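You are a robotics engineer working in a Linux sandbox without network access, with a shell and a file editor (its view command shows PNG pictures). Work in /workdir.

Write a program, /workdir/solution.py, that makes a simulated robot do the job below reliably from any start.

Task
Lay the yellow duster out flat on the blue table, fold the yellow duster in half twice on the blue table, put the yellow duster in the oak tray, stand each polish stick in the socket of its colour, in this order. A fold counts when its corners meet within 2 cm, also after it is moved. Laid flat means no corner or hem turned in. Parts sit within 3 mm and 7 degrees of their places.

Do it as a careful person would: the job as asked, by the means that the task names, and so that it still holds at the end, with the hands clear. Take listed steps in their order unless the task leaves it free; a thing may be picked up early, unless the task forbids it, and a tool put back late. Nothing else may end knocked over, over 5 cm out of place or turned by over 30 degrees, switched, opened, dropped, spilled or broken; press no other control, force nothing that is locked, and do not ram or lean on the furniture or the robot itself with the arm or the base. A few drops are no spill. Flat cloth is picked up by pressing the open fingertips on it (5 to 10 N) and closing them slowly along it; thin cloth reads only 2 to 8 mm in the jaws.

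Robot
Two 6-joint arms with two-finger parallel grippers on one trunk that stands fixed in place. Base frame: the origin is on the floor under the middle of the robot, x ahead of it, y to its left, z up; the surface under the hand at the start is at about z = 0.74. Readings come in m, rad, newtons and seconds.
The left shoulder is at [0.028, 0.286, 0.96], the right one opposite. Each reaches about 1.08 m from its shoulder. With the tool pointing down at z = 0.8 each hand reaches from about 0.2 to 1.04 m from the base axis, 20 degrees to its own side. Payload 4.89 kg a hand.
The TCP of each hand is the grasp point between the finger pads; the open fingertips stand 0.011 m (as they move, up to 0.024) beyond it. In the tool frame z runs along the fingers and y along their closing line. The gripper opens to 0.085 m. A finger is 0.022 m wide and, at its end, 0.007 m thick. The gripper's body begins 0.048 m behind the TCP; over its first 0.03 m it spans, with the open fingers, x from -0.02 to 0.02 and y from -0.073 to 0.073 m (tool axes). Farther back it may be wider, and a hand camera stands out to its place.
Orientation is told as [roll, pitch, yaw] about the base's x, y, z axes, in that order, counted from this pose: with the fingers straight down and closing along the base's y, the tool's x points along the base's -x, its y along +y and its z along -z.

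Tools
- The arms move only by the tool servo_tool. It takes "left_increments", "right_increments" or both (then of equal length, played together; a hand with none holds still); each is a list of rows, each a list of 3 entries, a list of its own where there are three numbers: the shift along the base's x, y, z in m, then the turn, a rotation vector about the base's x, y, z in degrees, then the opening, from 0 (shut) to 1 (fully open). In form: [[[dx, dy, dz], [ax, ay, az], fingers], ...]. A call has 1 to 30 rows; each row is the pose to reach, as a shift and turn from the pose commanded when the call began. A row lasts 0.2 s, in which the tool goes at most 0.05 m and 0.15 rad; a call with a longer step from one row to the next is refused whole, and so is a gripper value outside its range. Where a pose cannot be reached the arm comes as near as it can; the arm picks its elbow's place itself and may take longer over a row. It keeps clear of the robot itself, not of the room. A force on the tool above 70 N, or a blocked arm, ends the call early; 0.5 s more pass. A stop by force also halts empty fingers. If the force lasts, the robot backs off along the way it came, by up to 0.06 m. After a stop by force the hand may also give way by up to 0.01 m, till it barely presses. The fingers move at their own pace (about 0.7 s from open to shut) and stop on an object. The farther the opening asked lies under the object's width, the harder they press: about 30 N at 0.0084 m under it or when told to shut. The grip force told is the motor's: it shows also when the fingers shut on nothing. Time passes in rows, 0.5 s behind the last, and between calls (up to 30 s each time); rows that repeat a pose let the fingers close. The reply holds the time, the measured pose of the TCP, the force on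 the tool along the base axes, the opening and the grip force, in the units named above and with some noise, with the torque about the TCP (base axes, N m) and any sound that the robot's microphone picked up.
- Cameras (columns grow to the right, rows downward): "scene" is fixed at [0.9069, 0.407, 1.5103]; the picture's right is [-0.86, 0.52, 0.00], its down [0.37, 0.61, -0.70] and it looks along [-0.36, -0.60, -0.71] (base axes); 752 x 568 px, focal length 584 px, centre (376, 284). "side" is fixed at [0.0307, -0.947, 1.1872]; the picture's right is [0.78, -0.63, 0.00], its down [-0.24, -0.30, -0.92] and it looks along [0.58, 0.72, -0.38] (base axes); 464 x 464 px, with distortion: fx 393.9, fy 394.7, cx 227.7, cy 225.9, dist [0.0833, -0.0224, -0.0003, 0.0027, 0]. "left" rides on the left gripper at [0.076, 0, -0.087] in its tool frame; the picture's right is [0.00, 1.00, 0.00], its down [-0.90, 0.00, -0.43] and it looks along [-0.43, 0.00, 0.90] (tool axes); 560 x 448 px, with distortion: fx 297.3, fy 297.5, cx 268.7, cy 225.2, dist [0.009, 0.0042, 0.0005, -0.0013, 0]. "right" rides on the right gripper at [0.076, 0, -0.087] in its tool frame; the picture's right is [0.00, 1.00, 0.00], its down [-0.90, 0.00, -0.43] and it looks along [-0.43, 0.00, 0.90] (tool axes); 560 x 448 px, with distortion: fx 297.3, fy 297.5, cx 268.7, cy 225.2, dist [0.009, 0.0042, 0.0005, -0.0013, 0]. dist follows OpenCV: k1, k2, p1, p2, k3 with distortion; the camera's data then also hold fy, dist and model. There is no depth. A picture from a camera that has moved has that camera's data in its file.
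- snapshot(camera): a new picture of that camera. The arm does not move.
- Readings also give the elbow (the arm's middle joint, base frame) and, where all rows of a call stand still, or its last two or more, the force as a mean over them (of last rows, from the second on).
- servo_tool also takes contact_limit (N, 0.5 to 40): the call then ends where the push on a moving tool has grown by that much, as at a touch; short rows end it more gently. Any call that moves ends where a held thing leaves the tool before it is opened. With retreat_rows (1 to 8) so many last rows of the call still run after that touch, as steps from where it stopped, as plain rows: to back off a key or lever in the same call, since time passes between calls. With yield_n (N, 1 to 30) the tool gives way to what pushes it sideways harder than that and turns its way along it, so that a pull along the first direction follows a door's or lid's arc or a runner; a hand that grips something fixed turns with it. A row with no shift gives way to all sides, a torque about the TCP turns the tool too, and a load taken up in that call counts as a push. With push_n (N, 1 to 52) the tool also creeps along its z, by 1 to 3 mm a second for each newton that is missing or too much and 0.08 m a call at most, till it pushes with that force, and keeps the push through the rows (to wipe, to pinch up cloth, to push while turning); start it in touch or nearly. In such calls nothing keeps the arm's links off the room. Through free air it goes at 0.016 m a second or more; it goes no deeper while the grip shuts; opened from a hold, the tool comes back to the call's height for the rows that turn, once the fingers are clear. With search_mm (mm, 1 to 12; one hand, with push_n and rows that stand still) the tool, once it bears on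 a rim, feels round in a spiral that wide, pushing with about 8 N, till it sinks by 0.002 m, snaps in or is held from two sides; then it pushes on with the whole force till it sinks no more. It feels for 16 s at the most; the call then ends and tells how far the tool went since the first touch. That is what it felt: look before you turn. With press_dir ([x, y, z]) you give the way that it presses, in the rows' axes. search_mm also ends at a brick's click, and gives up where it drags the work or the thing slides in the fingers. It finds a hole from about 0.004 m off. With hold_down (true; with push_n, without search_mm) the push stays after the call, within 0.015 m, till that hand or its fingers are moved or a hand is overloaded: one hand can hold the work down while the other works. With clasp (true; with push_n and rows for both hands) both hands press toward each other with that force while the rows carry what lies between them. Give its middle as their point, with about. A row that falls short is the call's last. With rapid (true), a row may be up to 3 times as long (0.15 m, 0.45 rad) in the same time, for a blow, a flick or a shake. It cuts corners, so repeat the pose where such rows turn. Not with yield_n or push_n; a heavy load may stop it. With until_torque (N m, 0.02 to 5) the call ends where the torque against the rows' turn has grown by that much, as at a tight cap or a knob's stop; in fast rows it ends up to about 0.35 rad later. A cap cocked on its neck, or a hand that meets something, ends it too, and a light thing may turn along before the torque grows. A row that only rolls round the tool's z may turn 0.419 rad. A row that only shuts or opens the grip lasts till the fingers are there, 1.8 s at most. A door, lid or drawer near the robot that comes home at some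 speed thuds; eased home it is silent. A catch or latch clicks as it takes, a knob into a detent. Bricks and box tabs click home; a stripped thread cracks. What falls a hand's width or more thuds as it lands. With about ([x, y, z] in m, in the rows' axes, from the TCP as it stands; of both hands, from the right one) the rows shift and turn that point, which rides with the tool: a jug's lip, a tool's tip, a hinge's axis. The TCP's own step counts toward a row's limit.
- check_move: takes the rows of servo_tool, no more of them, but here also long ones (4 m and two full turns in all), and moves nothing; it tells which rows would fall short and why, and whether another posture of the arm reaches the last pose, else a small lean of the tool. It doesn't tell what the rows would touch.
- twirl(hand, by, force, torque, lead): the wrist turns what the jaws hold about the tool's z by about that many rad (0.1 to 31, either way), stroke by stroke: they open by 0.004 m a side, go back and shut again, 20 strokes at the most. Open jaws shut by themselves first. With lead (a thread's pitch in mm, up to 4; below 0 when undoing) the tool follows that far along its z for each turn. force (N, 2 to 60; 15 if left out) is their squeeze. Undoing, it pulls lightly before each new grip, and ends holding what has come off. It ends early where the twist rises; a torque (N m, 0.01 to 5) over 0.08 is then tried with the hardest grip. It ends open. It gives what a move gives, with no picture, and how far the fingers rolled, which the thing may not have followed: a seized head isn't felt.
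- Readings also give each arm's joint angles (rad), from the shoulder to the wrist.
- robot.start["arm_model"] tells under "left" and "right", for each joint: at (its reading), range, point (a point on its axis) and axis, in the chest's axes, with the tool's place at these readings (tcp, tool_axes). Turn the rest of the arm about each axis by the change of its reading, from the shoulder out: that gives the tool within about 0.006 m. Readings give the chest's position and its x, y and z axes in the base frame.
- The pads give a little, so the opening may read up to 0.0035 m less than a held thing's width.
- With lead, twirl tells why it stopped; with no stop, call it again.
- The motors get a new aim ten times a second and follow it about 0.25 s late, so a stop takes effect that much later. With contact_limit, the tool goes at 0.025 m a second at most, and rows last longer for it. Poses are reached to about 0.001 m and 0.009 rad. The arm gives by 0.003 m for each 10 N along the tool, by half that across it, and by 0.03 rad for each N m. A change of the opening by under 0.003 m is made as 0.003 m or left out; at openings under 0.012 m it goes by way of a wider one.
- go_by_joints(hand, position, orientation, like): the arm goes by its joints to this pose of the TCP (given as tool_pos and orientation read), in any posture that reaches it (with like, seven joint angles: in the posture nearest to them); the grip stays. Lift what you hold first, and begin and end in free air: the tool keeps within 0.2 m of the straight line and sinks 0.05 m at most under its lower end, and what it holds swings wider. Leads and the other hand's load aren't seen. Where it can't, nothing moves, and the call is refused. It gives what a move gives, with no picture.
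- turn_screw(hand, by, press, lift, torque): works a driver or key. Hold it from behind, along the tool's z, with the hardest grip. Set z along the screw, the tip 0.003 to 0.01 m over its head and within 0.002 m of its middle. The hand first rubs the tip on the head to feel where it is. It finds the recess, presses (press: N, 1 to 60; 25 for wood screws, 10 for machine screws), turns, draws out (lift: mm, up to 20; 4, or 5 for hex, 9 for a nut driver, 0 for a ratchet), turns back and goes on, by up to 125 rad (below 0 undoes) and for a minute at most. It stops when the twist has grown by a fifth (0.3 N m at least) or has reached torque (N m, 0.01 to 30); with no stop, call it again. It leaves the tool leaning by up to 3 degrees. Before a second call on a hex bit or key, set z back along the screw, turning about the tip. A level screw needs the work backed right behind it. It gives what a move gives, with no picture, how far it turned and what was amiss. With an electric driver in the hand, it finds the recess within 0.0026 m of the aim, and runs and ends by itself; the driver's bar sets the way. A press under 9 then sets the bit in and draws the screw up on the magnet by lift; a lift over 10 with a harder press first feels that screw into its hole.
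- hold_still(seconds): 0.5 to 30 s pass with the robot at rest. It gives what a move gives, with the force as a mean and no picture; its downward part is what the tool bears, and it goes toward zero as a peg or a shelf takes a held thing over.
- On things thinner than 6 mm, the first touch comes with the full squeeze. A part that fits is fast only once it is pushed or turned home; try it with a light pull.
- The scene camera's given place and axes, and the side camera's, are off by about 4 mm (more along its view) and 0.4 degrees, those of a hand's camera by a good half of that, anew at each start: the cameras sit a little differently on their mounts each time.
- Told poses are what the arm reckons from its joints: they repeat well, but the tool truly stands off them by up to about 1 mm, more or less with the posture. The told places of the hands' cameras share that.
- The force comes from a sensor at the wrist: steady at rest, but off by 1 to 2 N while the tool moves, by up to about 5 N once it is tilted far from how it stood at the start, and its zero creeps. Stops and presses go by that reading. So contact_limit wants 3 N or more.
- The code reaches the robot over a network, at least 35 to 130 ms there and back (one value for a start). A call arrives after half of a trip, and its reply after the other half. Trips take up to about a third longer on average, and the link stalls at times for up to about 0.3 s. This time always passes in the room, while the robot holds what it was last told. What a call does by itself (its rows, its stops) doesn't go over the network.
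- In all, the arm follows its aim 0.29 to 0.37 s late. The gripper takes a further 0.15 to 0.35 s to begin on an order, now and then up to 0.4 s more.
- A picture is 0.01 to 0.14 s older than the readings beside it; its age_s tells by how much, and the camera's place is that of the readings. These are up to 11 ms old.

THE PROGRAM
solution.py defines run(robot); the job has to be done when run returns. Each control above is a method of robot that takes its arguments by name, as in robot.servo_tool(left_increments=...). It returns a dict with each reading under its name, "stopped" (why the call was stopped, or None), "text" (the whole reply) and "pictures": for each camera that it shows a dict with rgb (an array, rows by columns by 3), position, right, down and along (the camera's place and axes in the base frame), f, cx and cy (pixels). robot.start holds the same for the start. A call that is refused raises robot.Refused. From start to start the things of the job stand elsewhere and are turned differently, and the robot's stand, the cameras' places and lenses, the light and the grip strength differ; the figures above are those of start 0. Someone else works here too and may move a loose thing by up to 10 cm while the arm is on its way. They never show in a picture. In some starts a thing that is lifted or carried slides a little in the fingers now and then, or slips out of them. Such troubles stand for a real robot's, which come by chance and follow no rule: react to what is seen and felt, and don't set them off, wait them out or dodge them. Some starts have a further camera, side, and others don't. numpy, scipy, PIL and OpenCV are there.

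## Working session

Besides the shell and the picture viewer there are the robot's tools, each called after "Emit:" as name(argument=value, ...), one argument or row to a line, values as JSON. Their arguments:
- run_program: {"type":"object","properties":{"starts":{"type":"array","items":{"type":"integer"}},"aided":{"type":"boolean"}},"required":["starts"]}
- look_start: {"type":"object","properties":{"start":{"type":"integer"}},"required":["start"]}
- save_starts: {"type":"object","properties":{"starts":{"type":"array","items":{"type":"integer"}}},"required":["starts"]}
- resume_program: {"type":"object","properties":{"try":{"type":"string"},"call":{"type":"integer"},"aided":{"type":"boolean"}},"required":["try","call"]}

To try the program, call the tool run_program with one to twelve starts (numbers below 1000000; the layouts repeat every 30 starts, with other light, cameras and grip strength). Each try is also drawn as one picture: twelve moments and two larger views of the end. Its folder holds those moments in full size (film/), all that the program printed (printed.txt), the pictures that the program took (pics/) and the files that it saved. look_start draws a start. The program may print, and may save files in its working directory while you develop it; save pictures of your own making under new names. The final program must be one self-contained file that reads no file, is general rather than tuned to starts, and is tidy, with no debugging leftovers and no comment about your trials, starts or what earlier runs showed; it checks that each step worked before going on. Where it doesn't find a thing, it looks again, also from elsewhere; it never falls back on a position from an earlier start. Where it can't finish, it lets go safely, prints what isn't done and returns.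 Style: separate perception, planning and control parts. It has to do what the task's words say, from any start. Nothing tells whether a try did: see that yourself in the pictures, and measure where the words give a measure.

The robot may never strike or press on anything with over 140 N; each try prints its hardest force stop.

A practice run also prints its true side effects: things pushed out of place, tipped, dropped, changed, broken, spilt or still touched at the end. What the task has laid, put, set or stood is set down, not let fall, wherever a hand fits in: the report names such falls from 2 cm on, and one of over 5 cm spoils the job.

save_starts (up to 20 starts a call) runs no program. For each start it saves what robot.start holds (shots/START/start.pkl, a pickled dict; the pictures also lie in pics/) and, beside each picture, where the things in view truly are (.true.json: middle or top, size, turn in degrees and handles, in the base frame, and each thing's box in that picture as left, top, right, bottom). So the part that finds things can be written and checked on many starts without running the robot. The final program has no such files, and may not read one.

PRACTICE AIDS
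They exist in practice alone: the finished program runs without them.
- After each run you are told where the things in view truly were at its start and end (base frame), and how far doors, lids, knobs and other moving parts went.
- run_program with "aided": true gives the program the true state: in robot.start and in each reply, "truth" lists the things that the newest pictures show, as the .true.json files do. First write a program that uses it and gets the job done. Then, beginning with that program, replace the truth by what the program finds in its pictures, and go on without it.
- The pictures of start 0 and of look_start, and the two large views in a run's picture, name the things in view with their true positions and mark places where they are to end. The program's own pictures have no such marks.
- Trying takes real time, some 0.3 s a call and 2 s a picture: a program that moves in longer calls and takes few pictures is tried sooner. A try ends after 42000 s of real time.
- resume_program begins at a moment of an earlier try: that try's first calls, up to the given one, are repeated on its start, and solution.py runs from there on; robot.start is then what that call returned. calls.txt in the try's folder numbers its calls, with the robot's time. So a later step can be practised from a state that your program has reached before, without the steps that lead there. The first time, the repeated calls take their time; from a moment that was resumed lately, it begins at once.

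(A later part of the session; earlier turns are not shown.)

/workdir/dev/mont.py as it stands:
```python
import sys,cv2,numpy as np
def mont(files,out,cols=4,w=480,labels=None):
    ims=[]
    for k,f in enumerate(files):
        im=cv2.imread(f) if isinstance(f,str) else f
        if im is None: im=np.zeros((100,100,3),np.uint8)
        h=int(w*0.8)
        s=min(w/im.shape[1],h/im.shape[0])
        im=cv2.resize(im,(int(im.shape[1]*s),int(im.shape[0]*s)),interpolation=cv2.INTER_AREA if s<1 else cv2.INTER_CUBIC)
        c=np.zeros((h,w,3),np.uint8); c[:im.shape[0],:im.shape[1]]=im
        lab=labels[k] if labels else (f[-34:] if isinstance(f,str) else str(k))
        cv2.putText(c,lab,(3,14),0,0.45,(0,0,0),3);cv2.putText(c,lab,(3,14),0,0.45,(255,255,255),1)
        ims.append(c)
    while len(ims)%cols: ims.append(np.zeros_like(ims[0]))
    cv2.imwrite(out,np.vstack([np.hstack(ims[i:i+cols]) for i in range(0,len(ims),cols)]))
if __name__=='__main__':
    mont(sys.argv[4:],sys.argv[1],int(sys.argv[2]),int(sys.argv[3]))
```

```bash
cd /workdir && sed -n 1,330p src/e_job.py
```

```text
# ---------------------------------------------------------------------------------------------
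# The job
# ---------------------------------------------------------------------------------------------

ROUNDS, ATTEMPTS = 10, 3


class Scene:
    """Finds the things with the cameras and keeps where they were last seen."""

    def __init__(self, arms):
        self.arms, self.sticks = arms, {}
        first = {camera: View(picture, fingers=camera in HANDS) for camera, picture in arms.robot.start["pictures"].items()}
        self.table = find_table([view for camera, view in first.items() if camera != "side"])
        if self.table is None:
            self.table = box(np.array([0.7, 0.0]), AHEAD, 0.7, 1.4)
        views = [self.look(place, 0.5, yaw=0) for place in survey_places(self.table)]
        self.table = find_table(views + [view for camera, view in first.items() if camera in HANDS])
        if self.table is None:
            raise Trouble("the blue table was not found")
        self.stand = self.seek("stand", lambda view: find_stand(view, self.table), None, 0.3, views=views)
        self.tray = self.seek("tray", lambda view: find_tray(view, self.table), None, 0.42, views=views)
        self.note_sticks(views)
        for colour in COLOURS:
            if colour not in self.sticks:
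                self.locate_stick(colour)
        self.cloth = self.seek("duster", self.cloth_in, None, 0.5, views=views)
        log("table", self.table[[0, 2]], "tray", self.tray, "stand", self.stand.place)  #dbg

    def look(self, place, distance, hand=None, yaw=None):
        """A hand camera's view of a place on the table."""
        hand = hand or nearer_hand(place)
        if yaw is None:
            pose = best_look_pose(hand, place, distance, self.arms.pose(hand).yaw)
        else:
            pose = look_pose(hand, place, distance, yaw)[0]
        self.arms.travel({hand: pose})
        return self.arms.view(hand)

    def hints(self, find, last_place, views):
        """Places worth a close look: the last one, those in the given views, then those from a new search."""
        def new_views():
            yield from views
            yield self.arms.view("scene")
            for shift, distance in (((0, 0), 0.5), ((0.05, 0.14), 0.4), ((-0.05, -0.14), 0.4)):
                for place in survey_places(self.table):
                    yield self.look(place + shift, distance)

        if last_place is not None:
            yield last_place
        for view in new_views():
            if thing := find(view):
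                yield thing.place

    def seek(self, name, find, last_place, distance, hand=None, views=()):
        """A thing as seen from close by and in the middle of the picture."""
        for place in self.hints(find, last_place, views):
            for attempt in range(3):
                thing = find(self.look(place, distance + 0.05 * attempt, hand))
                if thing is None:
                    break
                if getattr(thing, "whole", True) and norm(thing.place - place) < 0.2 * distance or attempt == 2:
                    return thing
                place = thing.place
        raise Trouble(f"the {name} was not found")

    def calibrate(self, hand, find, poses):
        """Sees a thing from two poses, half a turn apart, which shows the camera's error and removes it."""
        views = []
        for pose in poses:
            self.arms.travel({hand: pose})
            views.append(self.arms.view(hand))
        things = [find(view) for view in views]
        if all(thing and getattr(thing, "whole", True) for thing in things):
            offset = camera_offset(views, [thing.place for thing in things])
            log("camera offset", hand, offset * 1000)  #dbg
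            if norm(offset) < 0.009:
                self.arms.camera_offset[hand] += offset

    def cloth_in(self, view, height=0.003):
        self.note_sticks([view])
        return find_cloth(view, self.table, self.tray, height)

    def note_sticks(self, views):
        for colour in COLOURS:
            seen = [(norm(view.slant(stick.place)) + 3 * (1 - stick.fit), stick) for view in views
                    if (stick := find_stick(view, colour, self.table, self.stand))]
            if seen:
                self.sticks[colour] = min(seen, key=lambda entry: entry[0])[1]

    def locate_stick(self, colour, hand=None):
        def find(view):
            self.note_sticks([view])
            return find_stick(view, colour, self.table, self.stand)

        last = self.sticks[colour].place if colour in self.sticks else None
        self.sticks[colour] = self.seek(colour + " stick", find, last, 0.25, hand)
        log("stick", colour, self.sticks[colour], truth_of(colour + " polish stick"))  #dbg
        return self.sticks[colour]

    def locate_socket(self, colour, hand):
        socket = self.seek(colour + " socket", lambda view: find_socket(view, colour, self.table),
                           self.stand.sockets[colour], 0.25, hand)
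        log("socket", colour, (socket.place - self.stand.sockets[colour]) * 1000, socket.fit, socket.filled, truth_of(colour + " polish stick"))  #dbg
        self.stand = self.stand.moved_to(colour, socket.place)
        return socket

    def locate_cloth(self, expected=None, distance=0.5, height=0.003, hand=None):
        last = self.cloth.place if expected is None else expected
        self.cloth = self.seek("duster", lambda view: self.cloth_in(view, height), last, distance, hand)
        log_cloth(self.cloth)  #dbg
        return self.cloth

    def locate_tray(self, hand):
        self.tray = self.seek("tray", lambda view: find_tray(view, self.table), self.tray.place, 0.42, hand)
        return self.tray

    def has_room(self, place):
        """Whether fingers can press on the table here."""
        return depth_in(self.table, place) > 0.02 and clear_of(place, self.obstacles(), 0.04)

    def obstacles(self):
        return [self.tray.border(), self.stand.border()]

    def sticks_but(self, colour):
        return np.array([stick.place for other, stick in self.sticks.items() if other != colour])

    def things_but(self, colour):
        """Points along the borders of everything on the table except one stick."""
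        borders = self.obstacles() + [place + STICK_RADIUS * RIM[::5] for place in self.sticks_but(colour)]
        points = [np.linspace(a, b, int(norm(b - a) / 0.01) + 2)
                  for border in borders for a, b in zip(border, np.roll(border, -1, 0))]
        return np.vstack(points + [self.cloth.points[::4]])


class StickWork:
    """Moves the sticks aside and stands them in their sockets."""

    def __init__(self, arms, scene):
        self.arms, self.scene = arms, scene

    def grasp(self, hand, pose):
        """Shuts the fingers on a stick; False if there was none."""
        self.arms.travel({hand: pose.moved(rise=0.035)})
        if self.arms.move({hand: [pose]}, contact_limit=4):
            self.arms.rise([hand])
            return False
        self.arms.set_jaws([hand], 0)
        log("grasp", hand, self.arms.width(hand), self.arms.squeeze(hand))  #dbg
        if not self.arms.holds_stick(hand):
            self.arms.let_go([hand], STICK_OPENING)
        return self.arms.holds_stick(hand)

    def carry(self, hand, way):
        """False, with the hand open and raised, if the stick is lost on the way."""
        self.arms.move({hand: [pose.open(0) for pose in way]}, 0.15)
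        if not self.arms.holds_stick(hand):
            self.arms.let_go([hand], STICK_OPENING)
        return self.arms.holds_stick(hand)

    def set_down(self, hand, pose):
        self.arms.move({hand: [pose.open(0).moved(rise=-0.008)]}, contact_limit=4)
        log("set down", (self.arms.pose(hand).point - pose.point) * 1000)  #dbg
        self.arms.let_go([hand], STICK_OPENING)

    def set_upright(self, colour, stick, places):
        things = self.scene.things_but(colour)
        for hand, pose, tilt in plan_righting(stick, things):
            if goal := plan_set_down(hand, places, pose.yaw, tilt, things):
                place, standing = goal
                turned = stick_pose(stick.place, pose.yaw, tilt).moved(rise=0.07)
                way = [pose.moved(rise=0.09), turned, standing.moved(rise=0.07), standing.moved(rise=0.015)]
                if self.grasp(hand, pose) and self.carry(hand, way):
                    self.set_down(hand, standing)
                    self.scene.sticks[colour] = Stick(place, None, 1.0)
                return
        raise Trouble(f"the {colour} stick lies out of reach")

    def bring(self, colour, is_good, keep_out, cost, looking_hand=None):
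        """Stands a stick on a place that is_good accepts, by way of the other hand if need be; returns it as last seen."""
        for _ in range(8):
            stick = self.scene.locate_stick(colour, looking_hand if is_good(self.scene.sticks[colour].place) else None)
            if stick.axis is None and is_good(stick.place):
                return stick
            things, others = self.scene.things_but(colour), self.scene.sticks_but(colour)
            free = free_places(self.scene.table, things, [self.scene.stand.border(0.085), self.scene.tray.border()])
            good = sorted((p for p in free if is_good(p) and clear_of(p, keep_out, 0)),
                          key=lambda p: norm(p - stick.place) + cost(p) + 0.3 * passes(stick.place, p, others))
            between = sorted((p for p in free if all(reaches_upright(hand, p) for hand in HANDS)),
                             key=lambda p: norm(p - stick.place))
            if stick.axis is not None:
                self.set_upright(colour, stick, between + good)
            elif not (self.shift(colour, stick, good, things) or self.shift(colour, stick, between, things)):
                raise Trouble(f"the {colour} stick is out of reach")
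        raise Trouble(f"the {colour} stick could not be moved")

    def shift(self, colour, stick, places, things):
        """Carries an upright stick to the first of the places that a hand can bring it to; False if none can."""
        plans = []
        for hand in HANDS:
            if grasp := plan_stick_grasp(hand, stick.place, things, 0):
                effort, yaw, tilt = grasp
                if goal := plan_set_down(hand, places, yaw, tilt, things):
                    rank = next(k for k, place in enumerate(places) if place is goal[0])
                    plans.append((effort + rank / len(places), hand, stick_pose(stick.place, yaw, tilt), *goal))
        if not plans:
            return False
        _, hand, pose, place, standing = min(plans, key=lambda plan: plan[0])
        rise = carrying_height(stick.place, place, things, self.scene.sticks_but(colour))
        log("shift", colour, hand, pose, place, rise)  #dbg
        way = [pose.moved(rise=rise), standing.moved(rise=rise), standing.moved(rise=min(rise, 0.046))]
        if self.grasp(hand, pose) and self.carry(hand, way):
            self.set_down(hand, standing)
            self.scene.sticks[colour] = Stick(place, None, 1.0)
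        return True

    def inserting_hand(self, colour):
        socket = self.scene.stand.sockets[colour]
        return max(HANDS, key=lambda hand: reach_to_spare(hand, stick_pose(socket, 0, 0).moved(rise=0.09)))

    def clear_away(self, lane):
        """Moves every stick out of the lane and away from the duster."""
        def clearance(place):
            return min(-depth_in(lane.border(0.05), place), -depth_in(self.scene.cloth.points, place) - 0.09)

        moved = False
        for _ in range(2 * len(COLOURS)):
            in_the_way = [colour for colour, stick in self.scene.sticks.items() if clearance(stick.place) < 0]
            if not in_the_way:
                return moved
            colour = max(in_the_way, key=lambda c: self.scene.sticks[c].place[1])
            hand, moved = self.inserting_hand(colour), True
            self.bring(colour, lambda place: clearance(place) >= 0, [lane.border(0.075, beyond=0.06)],
                       lambda place: 0.3 * (not reaches_upright(hand, place)) + 5 * max(0, 0.025 - clearance(place)))
        raise Trouble("the sticks could not be moved out of the duster's way")

    def insert(self, colour):
        """Stands a stick in its socket, again and again until it is seen there."""
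        scene = self.scene
        for _ in range(6):
            hand = self.inserting_hand(colour)
            if scene.locate_socket(colour, hand).filled:
                return
            stick = self.bring(colour, lambda place: reaches_upright(hand, place), [],
                               lambda place: 5 * max(0, 0.03 - reach_to_spare(hand, stick_pose(place, 0, 0).moved(rise=0.09))),
                               hand)
            yaw = -SIDE[hand] * np.pi / 2 + wrap(heading(scene.stand.along) + SIDE[hand] * np.pi / 2, np.pi)
            things = scene.things_but(colour)
            grasp = plan_stick_grasp(hand, stick.place, things, yaw, most_tilt=0)
            if grasp and self.grasp(hand, pose := stick_pose(stick.place, grasp[1], 0)):
                way = way_to_socket(pose, scene.stand.sockets[colour], yaw, things)
                if self.carry(hand, way):
                    self.push_home(hand, colour, yaw)
        raise Trouble(f"the {colour} stick is not in its socket")

    def push_home(self, hand, colour, yaw):
        """Looks at the socket past the held stick, lowers the stick and feels for the hole if it meets the rim."""
        arms, scene = self.arms, self.scene
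        for _ in range(3):
            if not self.carry(hand, [socket_look_pose(hand, scene.stand.sockets[colour], yaw)]):
                return
            if seen := find_socket(arms.view(hand), colour, scene.table):
                log("seen", colour, (seen.place - scene.stand.sockets[colour]) * 1000, seen.fit)  #dbg
                scene.stand = scene.stand.moved_to(colour, seen.place)
            seated = stick_pose(scene.stand.sockets[colour], yaw, 0, opening=0).moved(rise=SOCKET_FLOOR)
            if not self.carry(hand, [seated.moved(rise=0.077), seated.moved(rise=0.03)]):
                return
            arms.move({hand: [seated.moved(rise=-0.006)]}, contact_limit=4)
            log("touch", (arms.pose(hand).point - seated.point) * 1000, arms.state[hand + "_ft_force"])  #dbg
            if arms.pose(hand).point[2] > seated.point[2] + 0.004:
                arms.play({hand: [arms.pose(hand)] * 10}, push_n=10, search_mm=5)
                log("search", (arms.pose(hand).point - seated.point) * 1000)  #dbg
            if arms.pose(hand).point[2] < seated.point[2] + 0.012:
                break
            self.carry(hand, [seated.moved(rise=0.077)])
        else:
            arms.move({hand: [seated.moved(rise=-0.006)]}, contact_limit=4)
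        scene.stand = scene.stand.moved_to(colour, arms.pose(hand).point[:2])
        scene.sticks[colour] = Stick(scene.stand.sockets[colour], None, 1.0)
        arms.let_go([hand], 0.038)

    def insert_all(self):
        scene = self.scene
        for hand, colour in {self.inserting_hand(colour): colour for colour in COLOURS}.items():
            place = scene.locate_socket(colour, hand).place
            scene.calibrate(hand, lambda view: find_socket(view, colour, scene.table),
                            [socket_look_pose(hand, place, yaw).open(FULL_OPENING) for yaw in half_turn(hand, place)])
        waiting = list(COLOURS)
        while waiting:
            colour = min(waiting, key=lambda name: norm(scene.sticks[name].place - scene.stand.place))
            self.insert(colour)
            waiting.remove(colour)


class ClothWork:
    """Lays the duster out, folds it and puts it away."""

    def __init__(self, arms, scene, sticks):
        self.arms, self.scene, self.sticks = arms, scene, sticks
        self.lane = plan_lane(scene.table, scene.tray, scene.stand)
        self.held, self.missed = [], []
        log(self.lane)  #dbg

    def take(self, holds, poses, push, firmly=True):
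        """Pinches the cloth at all holds; if one hand gets none, all let go again."""
        holding = self.arms.pinch(holds, push, firmly) if self.arms.touch_down(poses) else []
        if len(holding) < len(holds):
            self.missed += [hold.place for hand, hold in holds.items() if hand not in holding]
            self.arms.let_go(list(holds), PINCH_OPENING)
            return False
        self.missed = []
        return True

    def span(self):
        return norm(self.arms.pose("left").point - self.arms.pose("right").point)

    def swing(self, place, height, facing, yaws):
        start = {hand: self.arms.pose(hand) for hand in yaws}
        return self.arms.carry_cloth(swing_ways(start, place, height, facing, yaws), 0.15)

    def spread_out(self, hands, direction):
        """Opens the fingers low over the table while they smooth the pinched cloth out in a direction."""
        down = {hand: self.arms.pose(hand) for hand in hands}
        self.arms.play({hand: [pose.moved(direction * w / 2, np.sin(norm(pose.lean)) * w / 2).open(w)
                               for w in np.linspace(0.014, PINCH_OPENING, 6)] for hand, pose in down.items()})
        self.arms.rise(hands)
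        self.held = [pose.point[:2] for pose in down.values()] if len(hands) == 2 else []

    def hang_by_one_hand(self, hand):
```

```bash
cd /workdir && sed -n 330,520p src/e_job.py; cat dev/last.sh dev/hs.py dev/hc.py dev/ed.py dev/build.py; nproc
```

```text
    def hang_by_one_hand(self, hand):
        """Lets the duster hang out and lays it down aslant; returns where it will be."""
        track = track_aslant(self.lane, hand)
        self.swing(*track[0], 0, {hand: 0.0})
        self.arms.carry_cloth(track_ways(track[1:], 0, 0, {hand: 0.0}), 0.13)
        self.spread_out([hand], np.zeros(2))
        return (track[0][0] + 1.5 * track[-1][0]) / 2.5

    def hang_by_both_hands(self):
        """Draws the hanging duster taut between the hands and lays it down over the table's edge."""
        arms, yaws, aloft = self.arms, cameras_out(0), (self.lane.at(0.05), HANG_HEIGHT)
        if self.swing(*aloft, 0, yaws):
            arms.draw_taut(track_ways([aloft], 0.4, 0, yaws))
        span = self.span() - 0.01
        lane = self.lane.for_span(span)
        track = track_over_edge(lane)
        if not all(arms.holds_cloth(hand) for hand in HANDS):
            track = [(lane.at(lane.reach - 0.08), 0.05), *track[-2:]]
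        log("span", self.span(), [(self.arms.width(h), self.arms.state[h + "_ft_force"][1]) for h in HANDS])  #dbg
        arms.carry_cloth(track_ways(track, span, 0, yaws), 0.11)
        self.spread_out(HANDS, AHEAD)
        return lane.at(lane.reach - 0.14)

    def drag(self, ways, goal):
        self.arms.drag(ways)
        self.held, self.missed = [], []
        return self.scene.locate_cloth(goal)

    def slide(self, outline, shift):
        """Draws the duster over the table, which pulls out ridges and unrolls a trailing hem."""
        ways = plan_slide(outline, shift)
        log("slide", shift, ways and list(ways))  #dbg
        return self.drag(ways, outline.place + shift) if ways else outline

    def smooth(self, outline):
        """Draws the duster clear of the table's edge.

        A nearly flat one is then drawn back, which pulls out the ridge left by the fingers, and has its corners stroked.
        """
        nearly_flat = outline.cover > 0.75
        if (room := outline.points[:, 0].min() - self.lane.near) < (0.09 if nearly_flat else 0.01):
            outline = self.slide(outline, ((0.11 if nearly_flat else 0.06) - max(room, -0.02)) * AHEAD)
        if outline.cover > 0.8:
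            room = outline.points[:, 0].min() - self.lane.near
            outline = self.slide(outline, -np.clip(room - 0.03, 0.02, 0.1) * AHEAD)
        if outline.cover > 0.93:
            log("iron")  #dbg
            for hand, way in smoothing_strokes(outline):
                if all(clear_of(pose.point, self.scene.obstacles(), 0.03) for pose in way):
                    self.arms.stroke(hand, way)
            outline = self.scene.locate_cloth()
        return outline

    def turn(self, outline, facing):
        """Turns the duster on the table so that what faces this heading will face the lane's; None if the arms cannot."""
        ways = plan_turn(outline, wrap(self.lane.facing - facing), self.lane.home, self.scene.has_room)
        if ways: log("turn", -facing, [ways["left"][k].yaw for k in (0, -1)])  #dbg
        return ways and self.drag(ways, self.lane.home)

    def has_room(self, lift):
        return all(self.scene.has_room(hold.place) for hold in lift.holds.values())

    def two_hand_lift(self, outline, turns_left=2):
        """The most promising lift by both hands, for which the duster may first be turned; or None."""
        turn_cost = 0.6 if turns_left < 2 else 0.06 if outline.cover > 0.42 else 0.15
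        for right, left in hem_pairs(outline, self.held, self.missed, turn_cost):
            lift = pair_lift(outline, right, left, self.lane)
            if lift and self.has_room(lift):
                return lift
            if turns_left and (after := self.turn(outline, facing_of(left.place, right.place))):
                return self.two_hand_lift(after, turns_left - 1)
        return None

    def one_hand_lift(self, outline):
        lift = None
        for lift in one_hand_lifts(outline, self.missed):
            if self.has_room(lift):
                break
        if lift is None:
            raise Trouble("the duster is out of reach")
        return lift

    def lay_flat(self):
        """Hangs the duster by what look like two of its corners and lays it down, again and again until it is flat."""
        scene, best, stalled = self.scene, 0.0, 0
        outline = scene.locate_cloth()
        for _ in range(ROUNDS):
            if self.sticks.clear_away(self.lane):
                outline = scene.locate_cloth()
            if lies_flat(outline):
                return
            stalled = 0 if outline.cover > min(best + 0.04, 0.7) else stalled + 1
            best = max(best, outline.cover)
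            lift = stalled < 4 and self.two_hand_lift(outline) or self.one_hand_lift(scene.cloth)
            log_lift(lift)  #dbg
            if not self.take(*lift, PINCH_PUSH):
                outline = scene.locate_cloth()
            elif len(lift.holds) == 1:
                outline, best = scene.locate_cloth(self.hang_by_one_hand(*lift.holds)), 0.0
            else:
                outline = self.smooth(scene.locate_cloth(self.hang_by_both_hands()))
        if not lies_flat(outline):
            raise Trouble("the duster could not be laid flat")

    def fold(self, eye, fold, one_hand=False):
        """Pinches the crease, so that the halves hang side by side, and lays them down along the fold's track."""
        for _ in range(4):
            outline = self.scene.locate_cloth(hand=eye)
            holds = crease_holds(outline, fold.hem_side)
            lies = facing_of(holds["left"].place, holds["right"].place)
            poses = press_poses(holds, fold.opening, cameras_out(lies))
            if fold.hem_side.any() and (poses is None or one_hand):
                middle = (holds["left"].place + holds["right"].place) / 2
                holds = {nearer_hand(middle): holds["left"]._replace(place=middle)}
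                poses = press_poses(holds, fold.opening, cameras_out(lies))
            log_lift(Lift(holds, poses or {}))  #dbg
            if poses is None or not self.has_room(Lift(holds, poses)):
                self.turn(outline, lies)
            elif self.take(holds, poses, fold.push):
                span, yaws = self.span() * (len(holds) - 1), {hand: cameras_out(fold.facing)[hand] for hand in holds}
                self.swing(*fold.track[0], fold.facing, yaws)
                self.arms.carry_cloth(track_ways(fold.track, span, fold.facing, yaws, FOLD_TRAIL), 0.08)
                self.arms.slip_off(list(holds))
                break
        return self.scene.locate_cloth(self.lane.home, 0.42, 0.006, eye)

    def fold_twice(self, one_hand=False):
        scene, cloth = self.scene, self.scene.cloth
        eye = nearer_hand(cloth.place)
        scene.calibrate(eye, scene.cloth_in, [look_pose(eye, cloth.place, 0.5, yaw)[0]
                                              for yaw in half_turn(eye, cloth.place, cloth.along)])
        first = first_fold(self.lane)
        return is_folded(self.fold(eye, first), 1) and is_folded(self.fold(eye, second_fold(self.lane, first), one_hand), 2)

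    def put_in_tray(self):
        """Takes the folded duster by its second crease and draws it into the tray over the rim."""
        scene, crease = self.scene, AHEAD
        hand = min(HANDS, key=lambda h: max(norm(p - SHOULDER[h][:2]) for p in (scene.cloth.place, scene.tray.place)))
        for _ in range(4):
            tray = scene.locate_tray(hand)
            outline = scene.locate_cloth(None, 0.33, 0.012, hand)
            if not is_folded(outline, 2):
                return False
            if all(depth_in(tray.border(), point) > 0.006 for point in outline.points):
                return True
            outward = side_toward(outline.along, crease)
            direction = side_toward(tray.along, scene.tray.place - self.lane.home)
            angle = wrap(heading(direction) - heading(outward))
            holds = {hand: Hold(outline.edge_point(outline.place, outward) - outward * 0.008, outward, -outward)}
            poses = press_poses(holds, 0.04, {hand: -angle})
            if poses and self.take(holds, poses, HEM_PUSH, firmly=False):
                track, yaws = laying_track(tray.place, direction, TRAY_PROFILE), {hand: poses[hand].yaw + angle}
                self.swing(*track[0], 0, yaws)
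                self.arms.carry_cloth(track_ways(track[1:], 0, 0, yaws), 0.08)
                self.arms.let_go([hand])
                crease = direction
                scene.locate_cloth(tray.place, 0.42, 0.012, hand)
        return False

    def finish(self):
        """Lays out, folds and stows the duster; if a fold or the stowing goes wrong it starts afresh."""
        for _ in range(ATTEMPTS):
            self.lay_flat()
            log("FLAT")  #dbg
            if self.fold_twice() and self.put_in_tray():
                return
            log("AGAIN")  #dbg
        raise Trouble("a fold did not come out true")


def run(robot):
    arms, undone = Arms(robot), ["the duster is not folded and in the tray", "the sticks are not all in their sockets"]
    try:
        scene = Scene(arms)
        sticks = StickWork(arms, scene)
        ClothWork(arms, scene, sticks).finish()
        undone.pop(0)
        log("TRAY ok")  #dbg
        sticks.insert_all()
        log("DONE")  #dbg
        print("Done: the duster is folded and in the tray, and the sticks stand in their sockets.")
    except (Trouble, robot.Refused) as trouble:
        log("TROUBLE", trouble)  #dbg
        print(f"Stopped because {trouble}: {' and '.join(undone)}.")
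    arms.withdraw()
#!/bin/bash
for d in $(ls -d runs/* | tail -n $1); do echo "# ${d:5:3}"; grep -v "\] \[0\.\|END\|CLOTH\|true open" $d/log.txt | sed 's/^\[[^]]*\] //; s/, / /g' | cut -c1-170; done; date +%T
import sys,glob,cv2,numpy as np; sys.path.insert(0,'dev')
from mont import mont
ims=[];lab=[]; d=sorted(glob.glob('runs/*'))[-1]; n=int(sys.argv[1])
R=sorted(glob.glob(d+"/p*_right.png"))[:n]
for f in R+[d+"/p%03d_left.png"%(int(r.split("/p")[1][:3])+1) for r in R]:
    im=cv2.imread(f)[190:410,160:390]; ims.append(np.uint8(255*(im/255.)**.65)); lab.append(f[17:])
mont(ims,'v/a.jpg',n,330,lab)
import sys,glob,cv2; sys.path.insert(0,'dev')
from mont import mont
ims=[];lab=[]
for d in sorted(glob.glob('runs/*'))[-int(sys.argv[1]):]:
    for f in sorted(glob.glob(d+'/p*_right.png'))[-1:]+sorted(glob.glob(d+'/p*_left.png'))[-1:]:
        im=cv2.imread(f); ims.append(im[130:410,100:450]); lab.append(f[5:])
mont(ims,'v/a.jpg',4,350,lab)
def sub(path, old, new):
    s = open(path).read(); assert s.count(old) == 1, (path, old[:60], s.count(old)); open(path, 'w').write(s.replace(old, new))
def between(path, a, b, new):
    s = open(path).read(); i = s.index(a); j = s.index(b, i) if b else len(s); open(path, 'w').write(s[:i] + new + s[j:])
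H, P, C, D, J, Z = ('/workdir/src/' + f + '.py' for f in ('a_head', 'b_percep', 'c_plan', 'd_control', 'e_job', 'z_dev'))
import sys,glob
mode=sys.argv[1]; dev=mode!='final'; out=''
for f in sorted(glob.glob('/workdir/src/*.py')):
    if f.endswith('z_dev.py') and not dev: continue
    out+=''.join(l for l in open(f) if dev or not l.rstrip().endswith('#dbg'))
if mode=='log':
    old='exec(open("/workdir/dev/entry.py").read(), ns); ns["entry"](_Robot(robot))'; assert old in out
    out=out.replace(old,'_run(_Robot(robot))').replace('    sys.path.insert(0, "/workdir/dev"); ns = dict(globals())\n','')
open('/workdir/solution.py','w').write(out); compile(out,'solution.py','exec'); print(len(out.splitlines()),'lines')
2
```

Emit:
resume_program(
  try="050_start26",
  call=175,
  aided=true,
)

```text
start 26: the program ran to its end; ended at 422 s after 10 calls; force stops 0; side effects: none; picture: runs/051_start26/film.png
truly, at the start (base frame, m): yellow duster middle [0.529, 0.141, 0.762], its own corners [[0.578, 0.195, 0.741], [0.581, 0.065, 0.741], [0.497, 0.146, 0.799], [0.495, 0.211, 0.741]], 28% lying open; blue table top [0.748, -0.155, 0.74], turned -90.0 degrees; duster tray top [0.561, -0.339, 0.745], turned -97.0 degrees; red polish stick middle [0.69, -0.042, 0.77], turned -3.0 degrees; white polish stick middle [0.805, 0.134, 0.77], turned 132.0 degrees; green polish stick middle [0.972, -0.088, 0.77], turned 178.0 degrees; blue polish stick middle [0.76, 0.004, 0.77], turned 15.0 degrees; oak tray middle [0.561, -0.339, 0.754], turned -97.0 degrees
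truly, at the end (base frame, m): yellow duster middle [0.647, 0.005, 0.744], its own corners [[0.578, -0.064, 0.743], [0.581, -0.059, 0.741], [0.58, -0.064, 0.747], [0.572, -0.057, 0.743]], 26% lying open; blue table top [0.748, -0.155, 0.74], turned -90.0 degrees; duster tray top [0.561, -0.339, 0.745], turned -97.0 degrees; red polish stick middle [0.941, -0.305, 0.77], turned -3.0 degrees; white polish stick middle [0.518, 0.335, 0.77], turned 132.0 degrees; green polish stick middle [0.601, -0.525, 0.77], turned 178.0 degrees; blue polish stick middle [0.859, -0.305, 0.77], turned 15.0 degrees; oak tray middle [0.561, -0.339, 0.754], turned -97.0 degrees
```

```bash
cd /workdir && dev/last.sh 1; ls runs/051_start26; python3 dev/mont.py v/a.jpg 2 700 $(ls runs/051_start26/p*.png)
```

```text
# 051
EXP o=folded(); e=o.edge_point(o.place,AHEAD)-.02*AHEAD; profile(e,'right'); profile(e,'left')
table x [5 -3 3 6] y [-4 3 -4 2] z [7 3 3 1] top 19 g11
reach 0.084
reach 0.089
21:46:05
c001.jpg
calls.txt
film
film.png
log.txt
p001_left.json
p001_left.png
p002_left.json
p002_left.png
p003_right.json
p003_right.png
p004_left.json
p004_left.png
pics
printed.txt
solution.py
```

View /workdir/v/a.jpg

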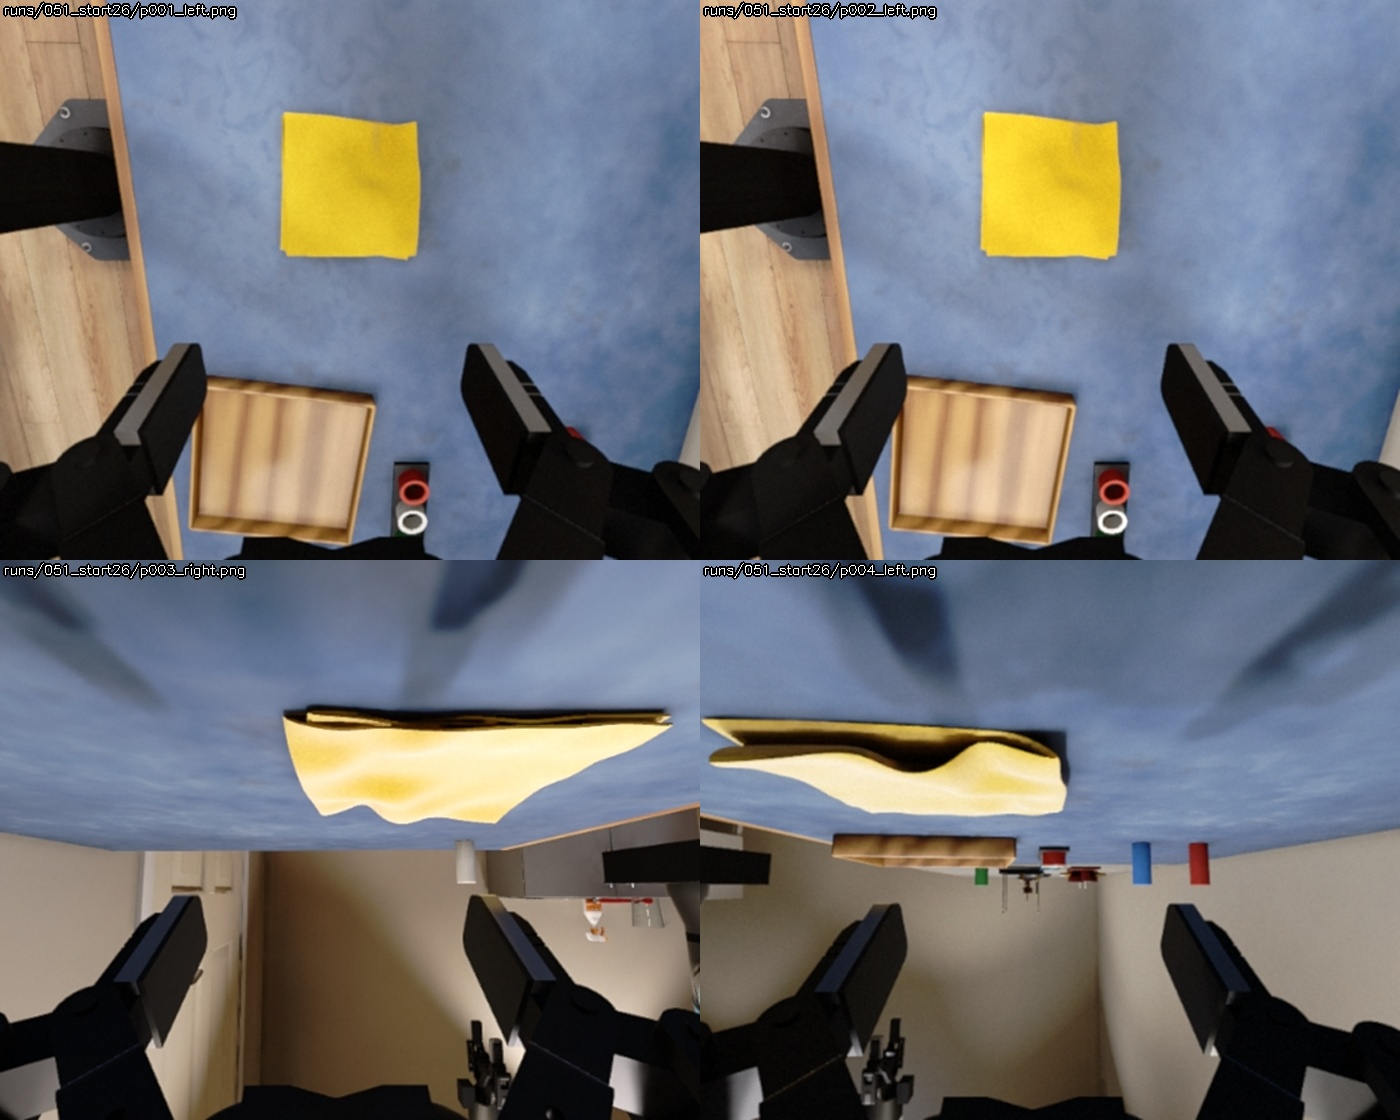

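```bash
cd /workdir && python3 -c "
import cv2,numpy as np
a=cv2.imread('runs/051_start26/p003_right.png')[100:230,200:560][::-1,::-1]
b=cv2.imread('runs/051_start26/p004_left.png')[100:230,0:360][::-1,::-1]
im=np.vstack([a,b]); im=np.uint8(255*(im/255.)**.7)
cv2.imwrite('v/a.jpg',cv2.resize(im,None,fx=3,fy=3,interpolation=cv2.INTER_CUBIC))"
```

```text
(no output)
```

View /workdir/v/a.jpg

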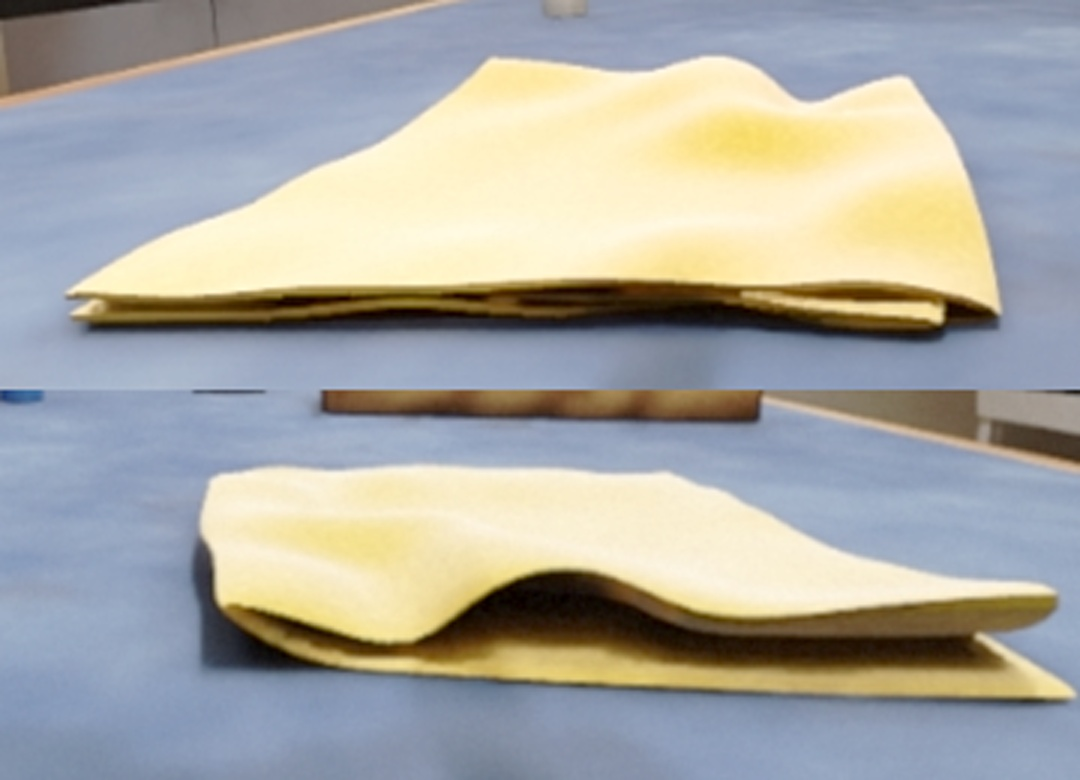

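```bash
cd /workdir && cat dev/t19.py; for s in 0 1 8 10 13 20 27; do echo "== $s"; grep -B12 "TRAY ok" runs/034_start$s/log.txt | grep "true open\|pinch\|CLOTH" | sed 's/^\[[^]]*\] //' | cut -c1-100 | head -6; done; ls runs/034_start0 | head -50 | tr '\n' ' '
```

```text
import sys; sys.path.insert(0,'/workdir/dev')
from t12 import *
from mont import mont
ims=[];lab=[]
for spec in sys.argv[1:]:
    r,s,k=spec.split(':'); d='runs/%s_start%s'%(r,s)
    e=[e for e,A,B,kk in folds(d) if kk==2][int(k)]
    for n in (e['before'],e['after']):
        im=cv2.imread(d+'/c%03d.jpg'%n); ims.append(im[70:410,70:410]); lab.append(spec+' '+e['w'])
mont(ims,'v/a.jpg',4,420,lab)
== 0
CLOTH pic36 cover 0.50 rect 299 x 152 fill 0.96 whole 1 sides [144, 287, 142, 295] diag [324, 325] b
   true open 0.51 top 18 gaps [7, 295, 294, 294, 294, 6] z [1, 1, 2, 1]
pinch [['left', 0.004, 30.2], ['right', 0.006, 14.7]]
CLOTH pic37 cover 0.26 rect 151 x 151 fill 0.97 whole 1 sides [143, 142, 144, 149] diag [206, 204] b
   true open 0.27 top 19 gaps [14, 11, 11, 15, 12, 3] z [2, 1, 4, 2]
CLOTH pic39 cover 0.24 rect 148 x 147 fill 0.97 whole 1 sides [140, 140, 142, 146] diag [202, 199] b
== 1
   true open 0.52 top 16 gaps [10, 294, 292, 295, 294, 9] z [10, 1, 1, 10]
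CLOTH pic33 cover 0.51 rect 300 x 152 fill 0.97 whole 1 sides [141, 293, 144, 298] diag [327, 329] b
   true open 0.52 top 16 gaps [10, 294, 292, 295, 294, 9] z [10, 1, 1, 10]
pinch [['left', 0.004, 35.6], ['right', 0.005, 36.3]]
CLOTH pic34 cover 0.26 rect 153 x 151 fill 0.97 whole 1 sides [144, 142, 146, 150] diag [209, 203] b
   true open 0.26 top 19 gaps [7, 12, 20, 7, 15, 9] z [12, 5, 3, 1]
== 8
   true open 0.53 top 20 gaps [9, 295, 295, 294, 294, 6] z [1, 1, 3, 1]
CLOTH pic25 cover 0.51 rect 302 x 152 fill 0.96 whole 1 sides [144, 293, 145, 299] diag [328, 331] b
   true open 0.53 top 20 gaps [9, 295, 295, 294, 294, 6] z [1, 1, 3, 1]
pinch [['left', 0.004, 26.7], ['right', 0.006, 17.1]]
CLOTH pic26 cover 0.26 rect 153 x 153 fill 0.96 whole 1 sides [144, 146, 150, 147] diag [206, 209] b
   true open 0.27 top 19 gaps [14, 10, 8, 15, 13, 2] z [3, 1, 7, 5]
== 10
   true open 0.51 top 18 gaps [10, 296, 289, 295, 289, 14] z [6, 1, 1, 3]
CLOTH pic26 cover 0.50 rect 299 x 151 fill 0.96 whole 1 sides [146, 288, 140, 297] diag [329, 322] b
   true open 0.51 top 18 gaps [10, 296, 289, 295, 289, 14] z [6, 1, 1, 3]
pinch [['left', 0.003, 41.1], ['right', 0.004, 40.9]]
CLOTH pic27 cover 0.26 rect 157 x 151 fill 0.95 whole 1 sides [144, 146, 146, 146] diag [206, 205] b
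   true open 0.26 top 23 gaps [3, 16, 19, 13, 15, 12] z [7, 5, 2, 1]
== 13
   true open 0.52 top 15 gaps [5, 294, 292, 293, 292, 9] z [3, 1, 1, 9]
CLOTH pic32 cover 0.51 rect 301 x 152 fill 0.96 whole 1 sides [144, 290, 142, 297] diag [326, 328] b
   true open 0.52 top 15 gaps [5, 294, 292, 293, 292, 9] z [3, 1, 1, 9]
pinch [['left', 0.004, 26.7], ['right', 0.005, 26.8]]
CLOTH pic33 cover 0.26 rect 152 x 152 fill 0.96 whole 1 sides [149, 146, 145, 146] diag [206, 209] b
   true open 0.27 top 21 gaps [3, 11, 17, 7, 14, 11] z [6, 5, 3, 1]
== 20
   true open 0.53 top 17 gaps [5, 295, 289, 292, 286, 13] z [3, 1, 1, 13]
CLOTH pic38 cover 0.51 rect 301 x 152 fill 0.96 whole 1 sides [144, 289, 142, 300] diag [327, 327] b
   true open 0.53 top 17 gaps [5, 295, 289, 292, 286, 13] z [3, 1, 1, 13]
pinch [['left', 0.004, 24.2], ['right', 0.006, 18.3]]
CLOTH pic39 cover 0.26 rect 152 x 151 fill 0.97 whole 1 sides [145, 145, 144, 149] diag [209, 204] b
   true open 0.26 top 19 gaps [1, 8, 11, 7, 10, 3] z [4, 3, 2, 1]
== 27
   true open 0.52 top 18 gaps [293, 294, 2, 7, 294, 295] z [2, 1, 1, 1]
pinch [['left', 0.004, 7.7], ['right', 0.006, 13.7]]
CLOTH pic36 cover 0.26 rect 151 x 151 fill 0.97 whole 1 sides [141, 143, 149, 144] diag [202, 207] b
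   true open 0.27 top 20 gaps [14, 13, 8, 1, 6, 5] z [1, 4, 3, 1]
CLOTH pic38 cover 0.25 rect 150 x 148 fill 0.96 whole 1 sides [142, 139, 142, 146] diag [204, 199] b
   true open 0.27 top 20 gaps [14, 13, 8, 1, 6, 5] z [1, 4, 3, 1]
c008.jpg c016.jpg c017.jpg c019.jpg c022.jpg c023.jpg c024.jpg c025.jpg c026.jpg c027.jpg c029.jpg c030.jpg c031.jpg c034.jpg c035.jpg c036.jpg c037.jpg c039.jpg c040.jpg calls.txt film.png log.txt p001_left.json p001_left.png p002_left.json p002_left.png p003_right.json p003_right.png p004_right.json p004_right.png p005_right.json p005_right.png p006_right.json p006_right.png p007_right.json p007_right.png p008_right.json p008_right.png p009_left.json p009_left.png p010_left.json p010_left.png p011_left.json p011_left.png p012_left.json p012_left.png p013_left.json p013_left.png p014_left.json p014_left.png 
```

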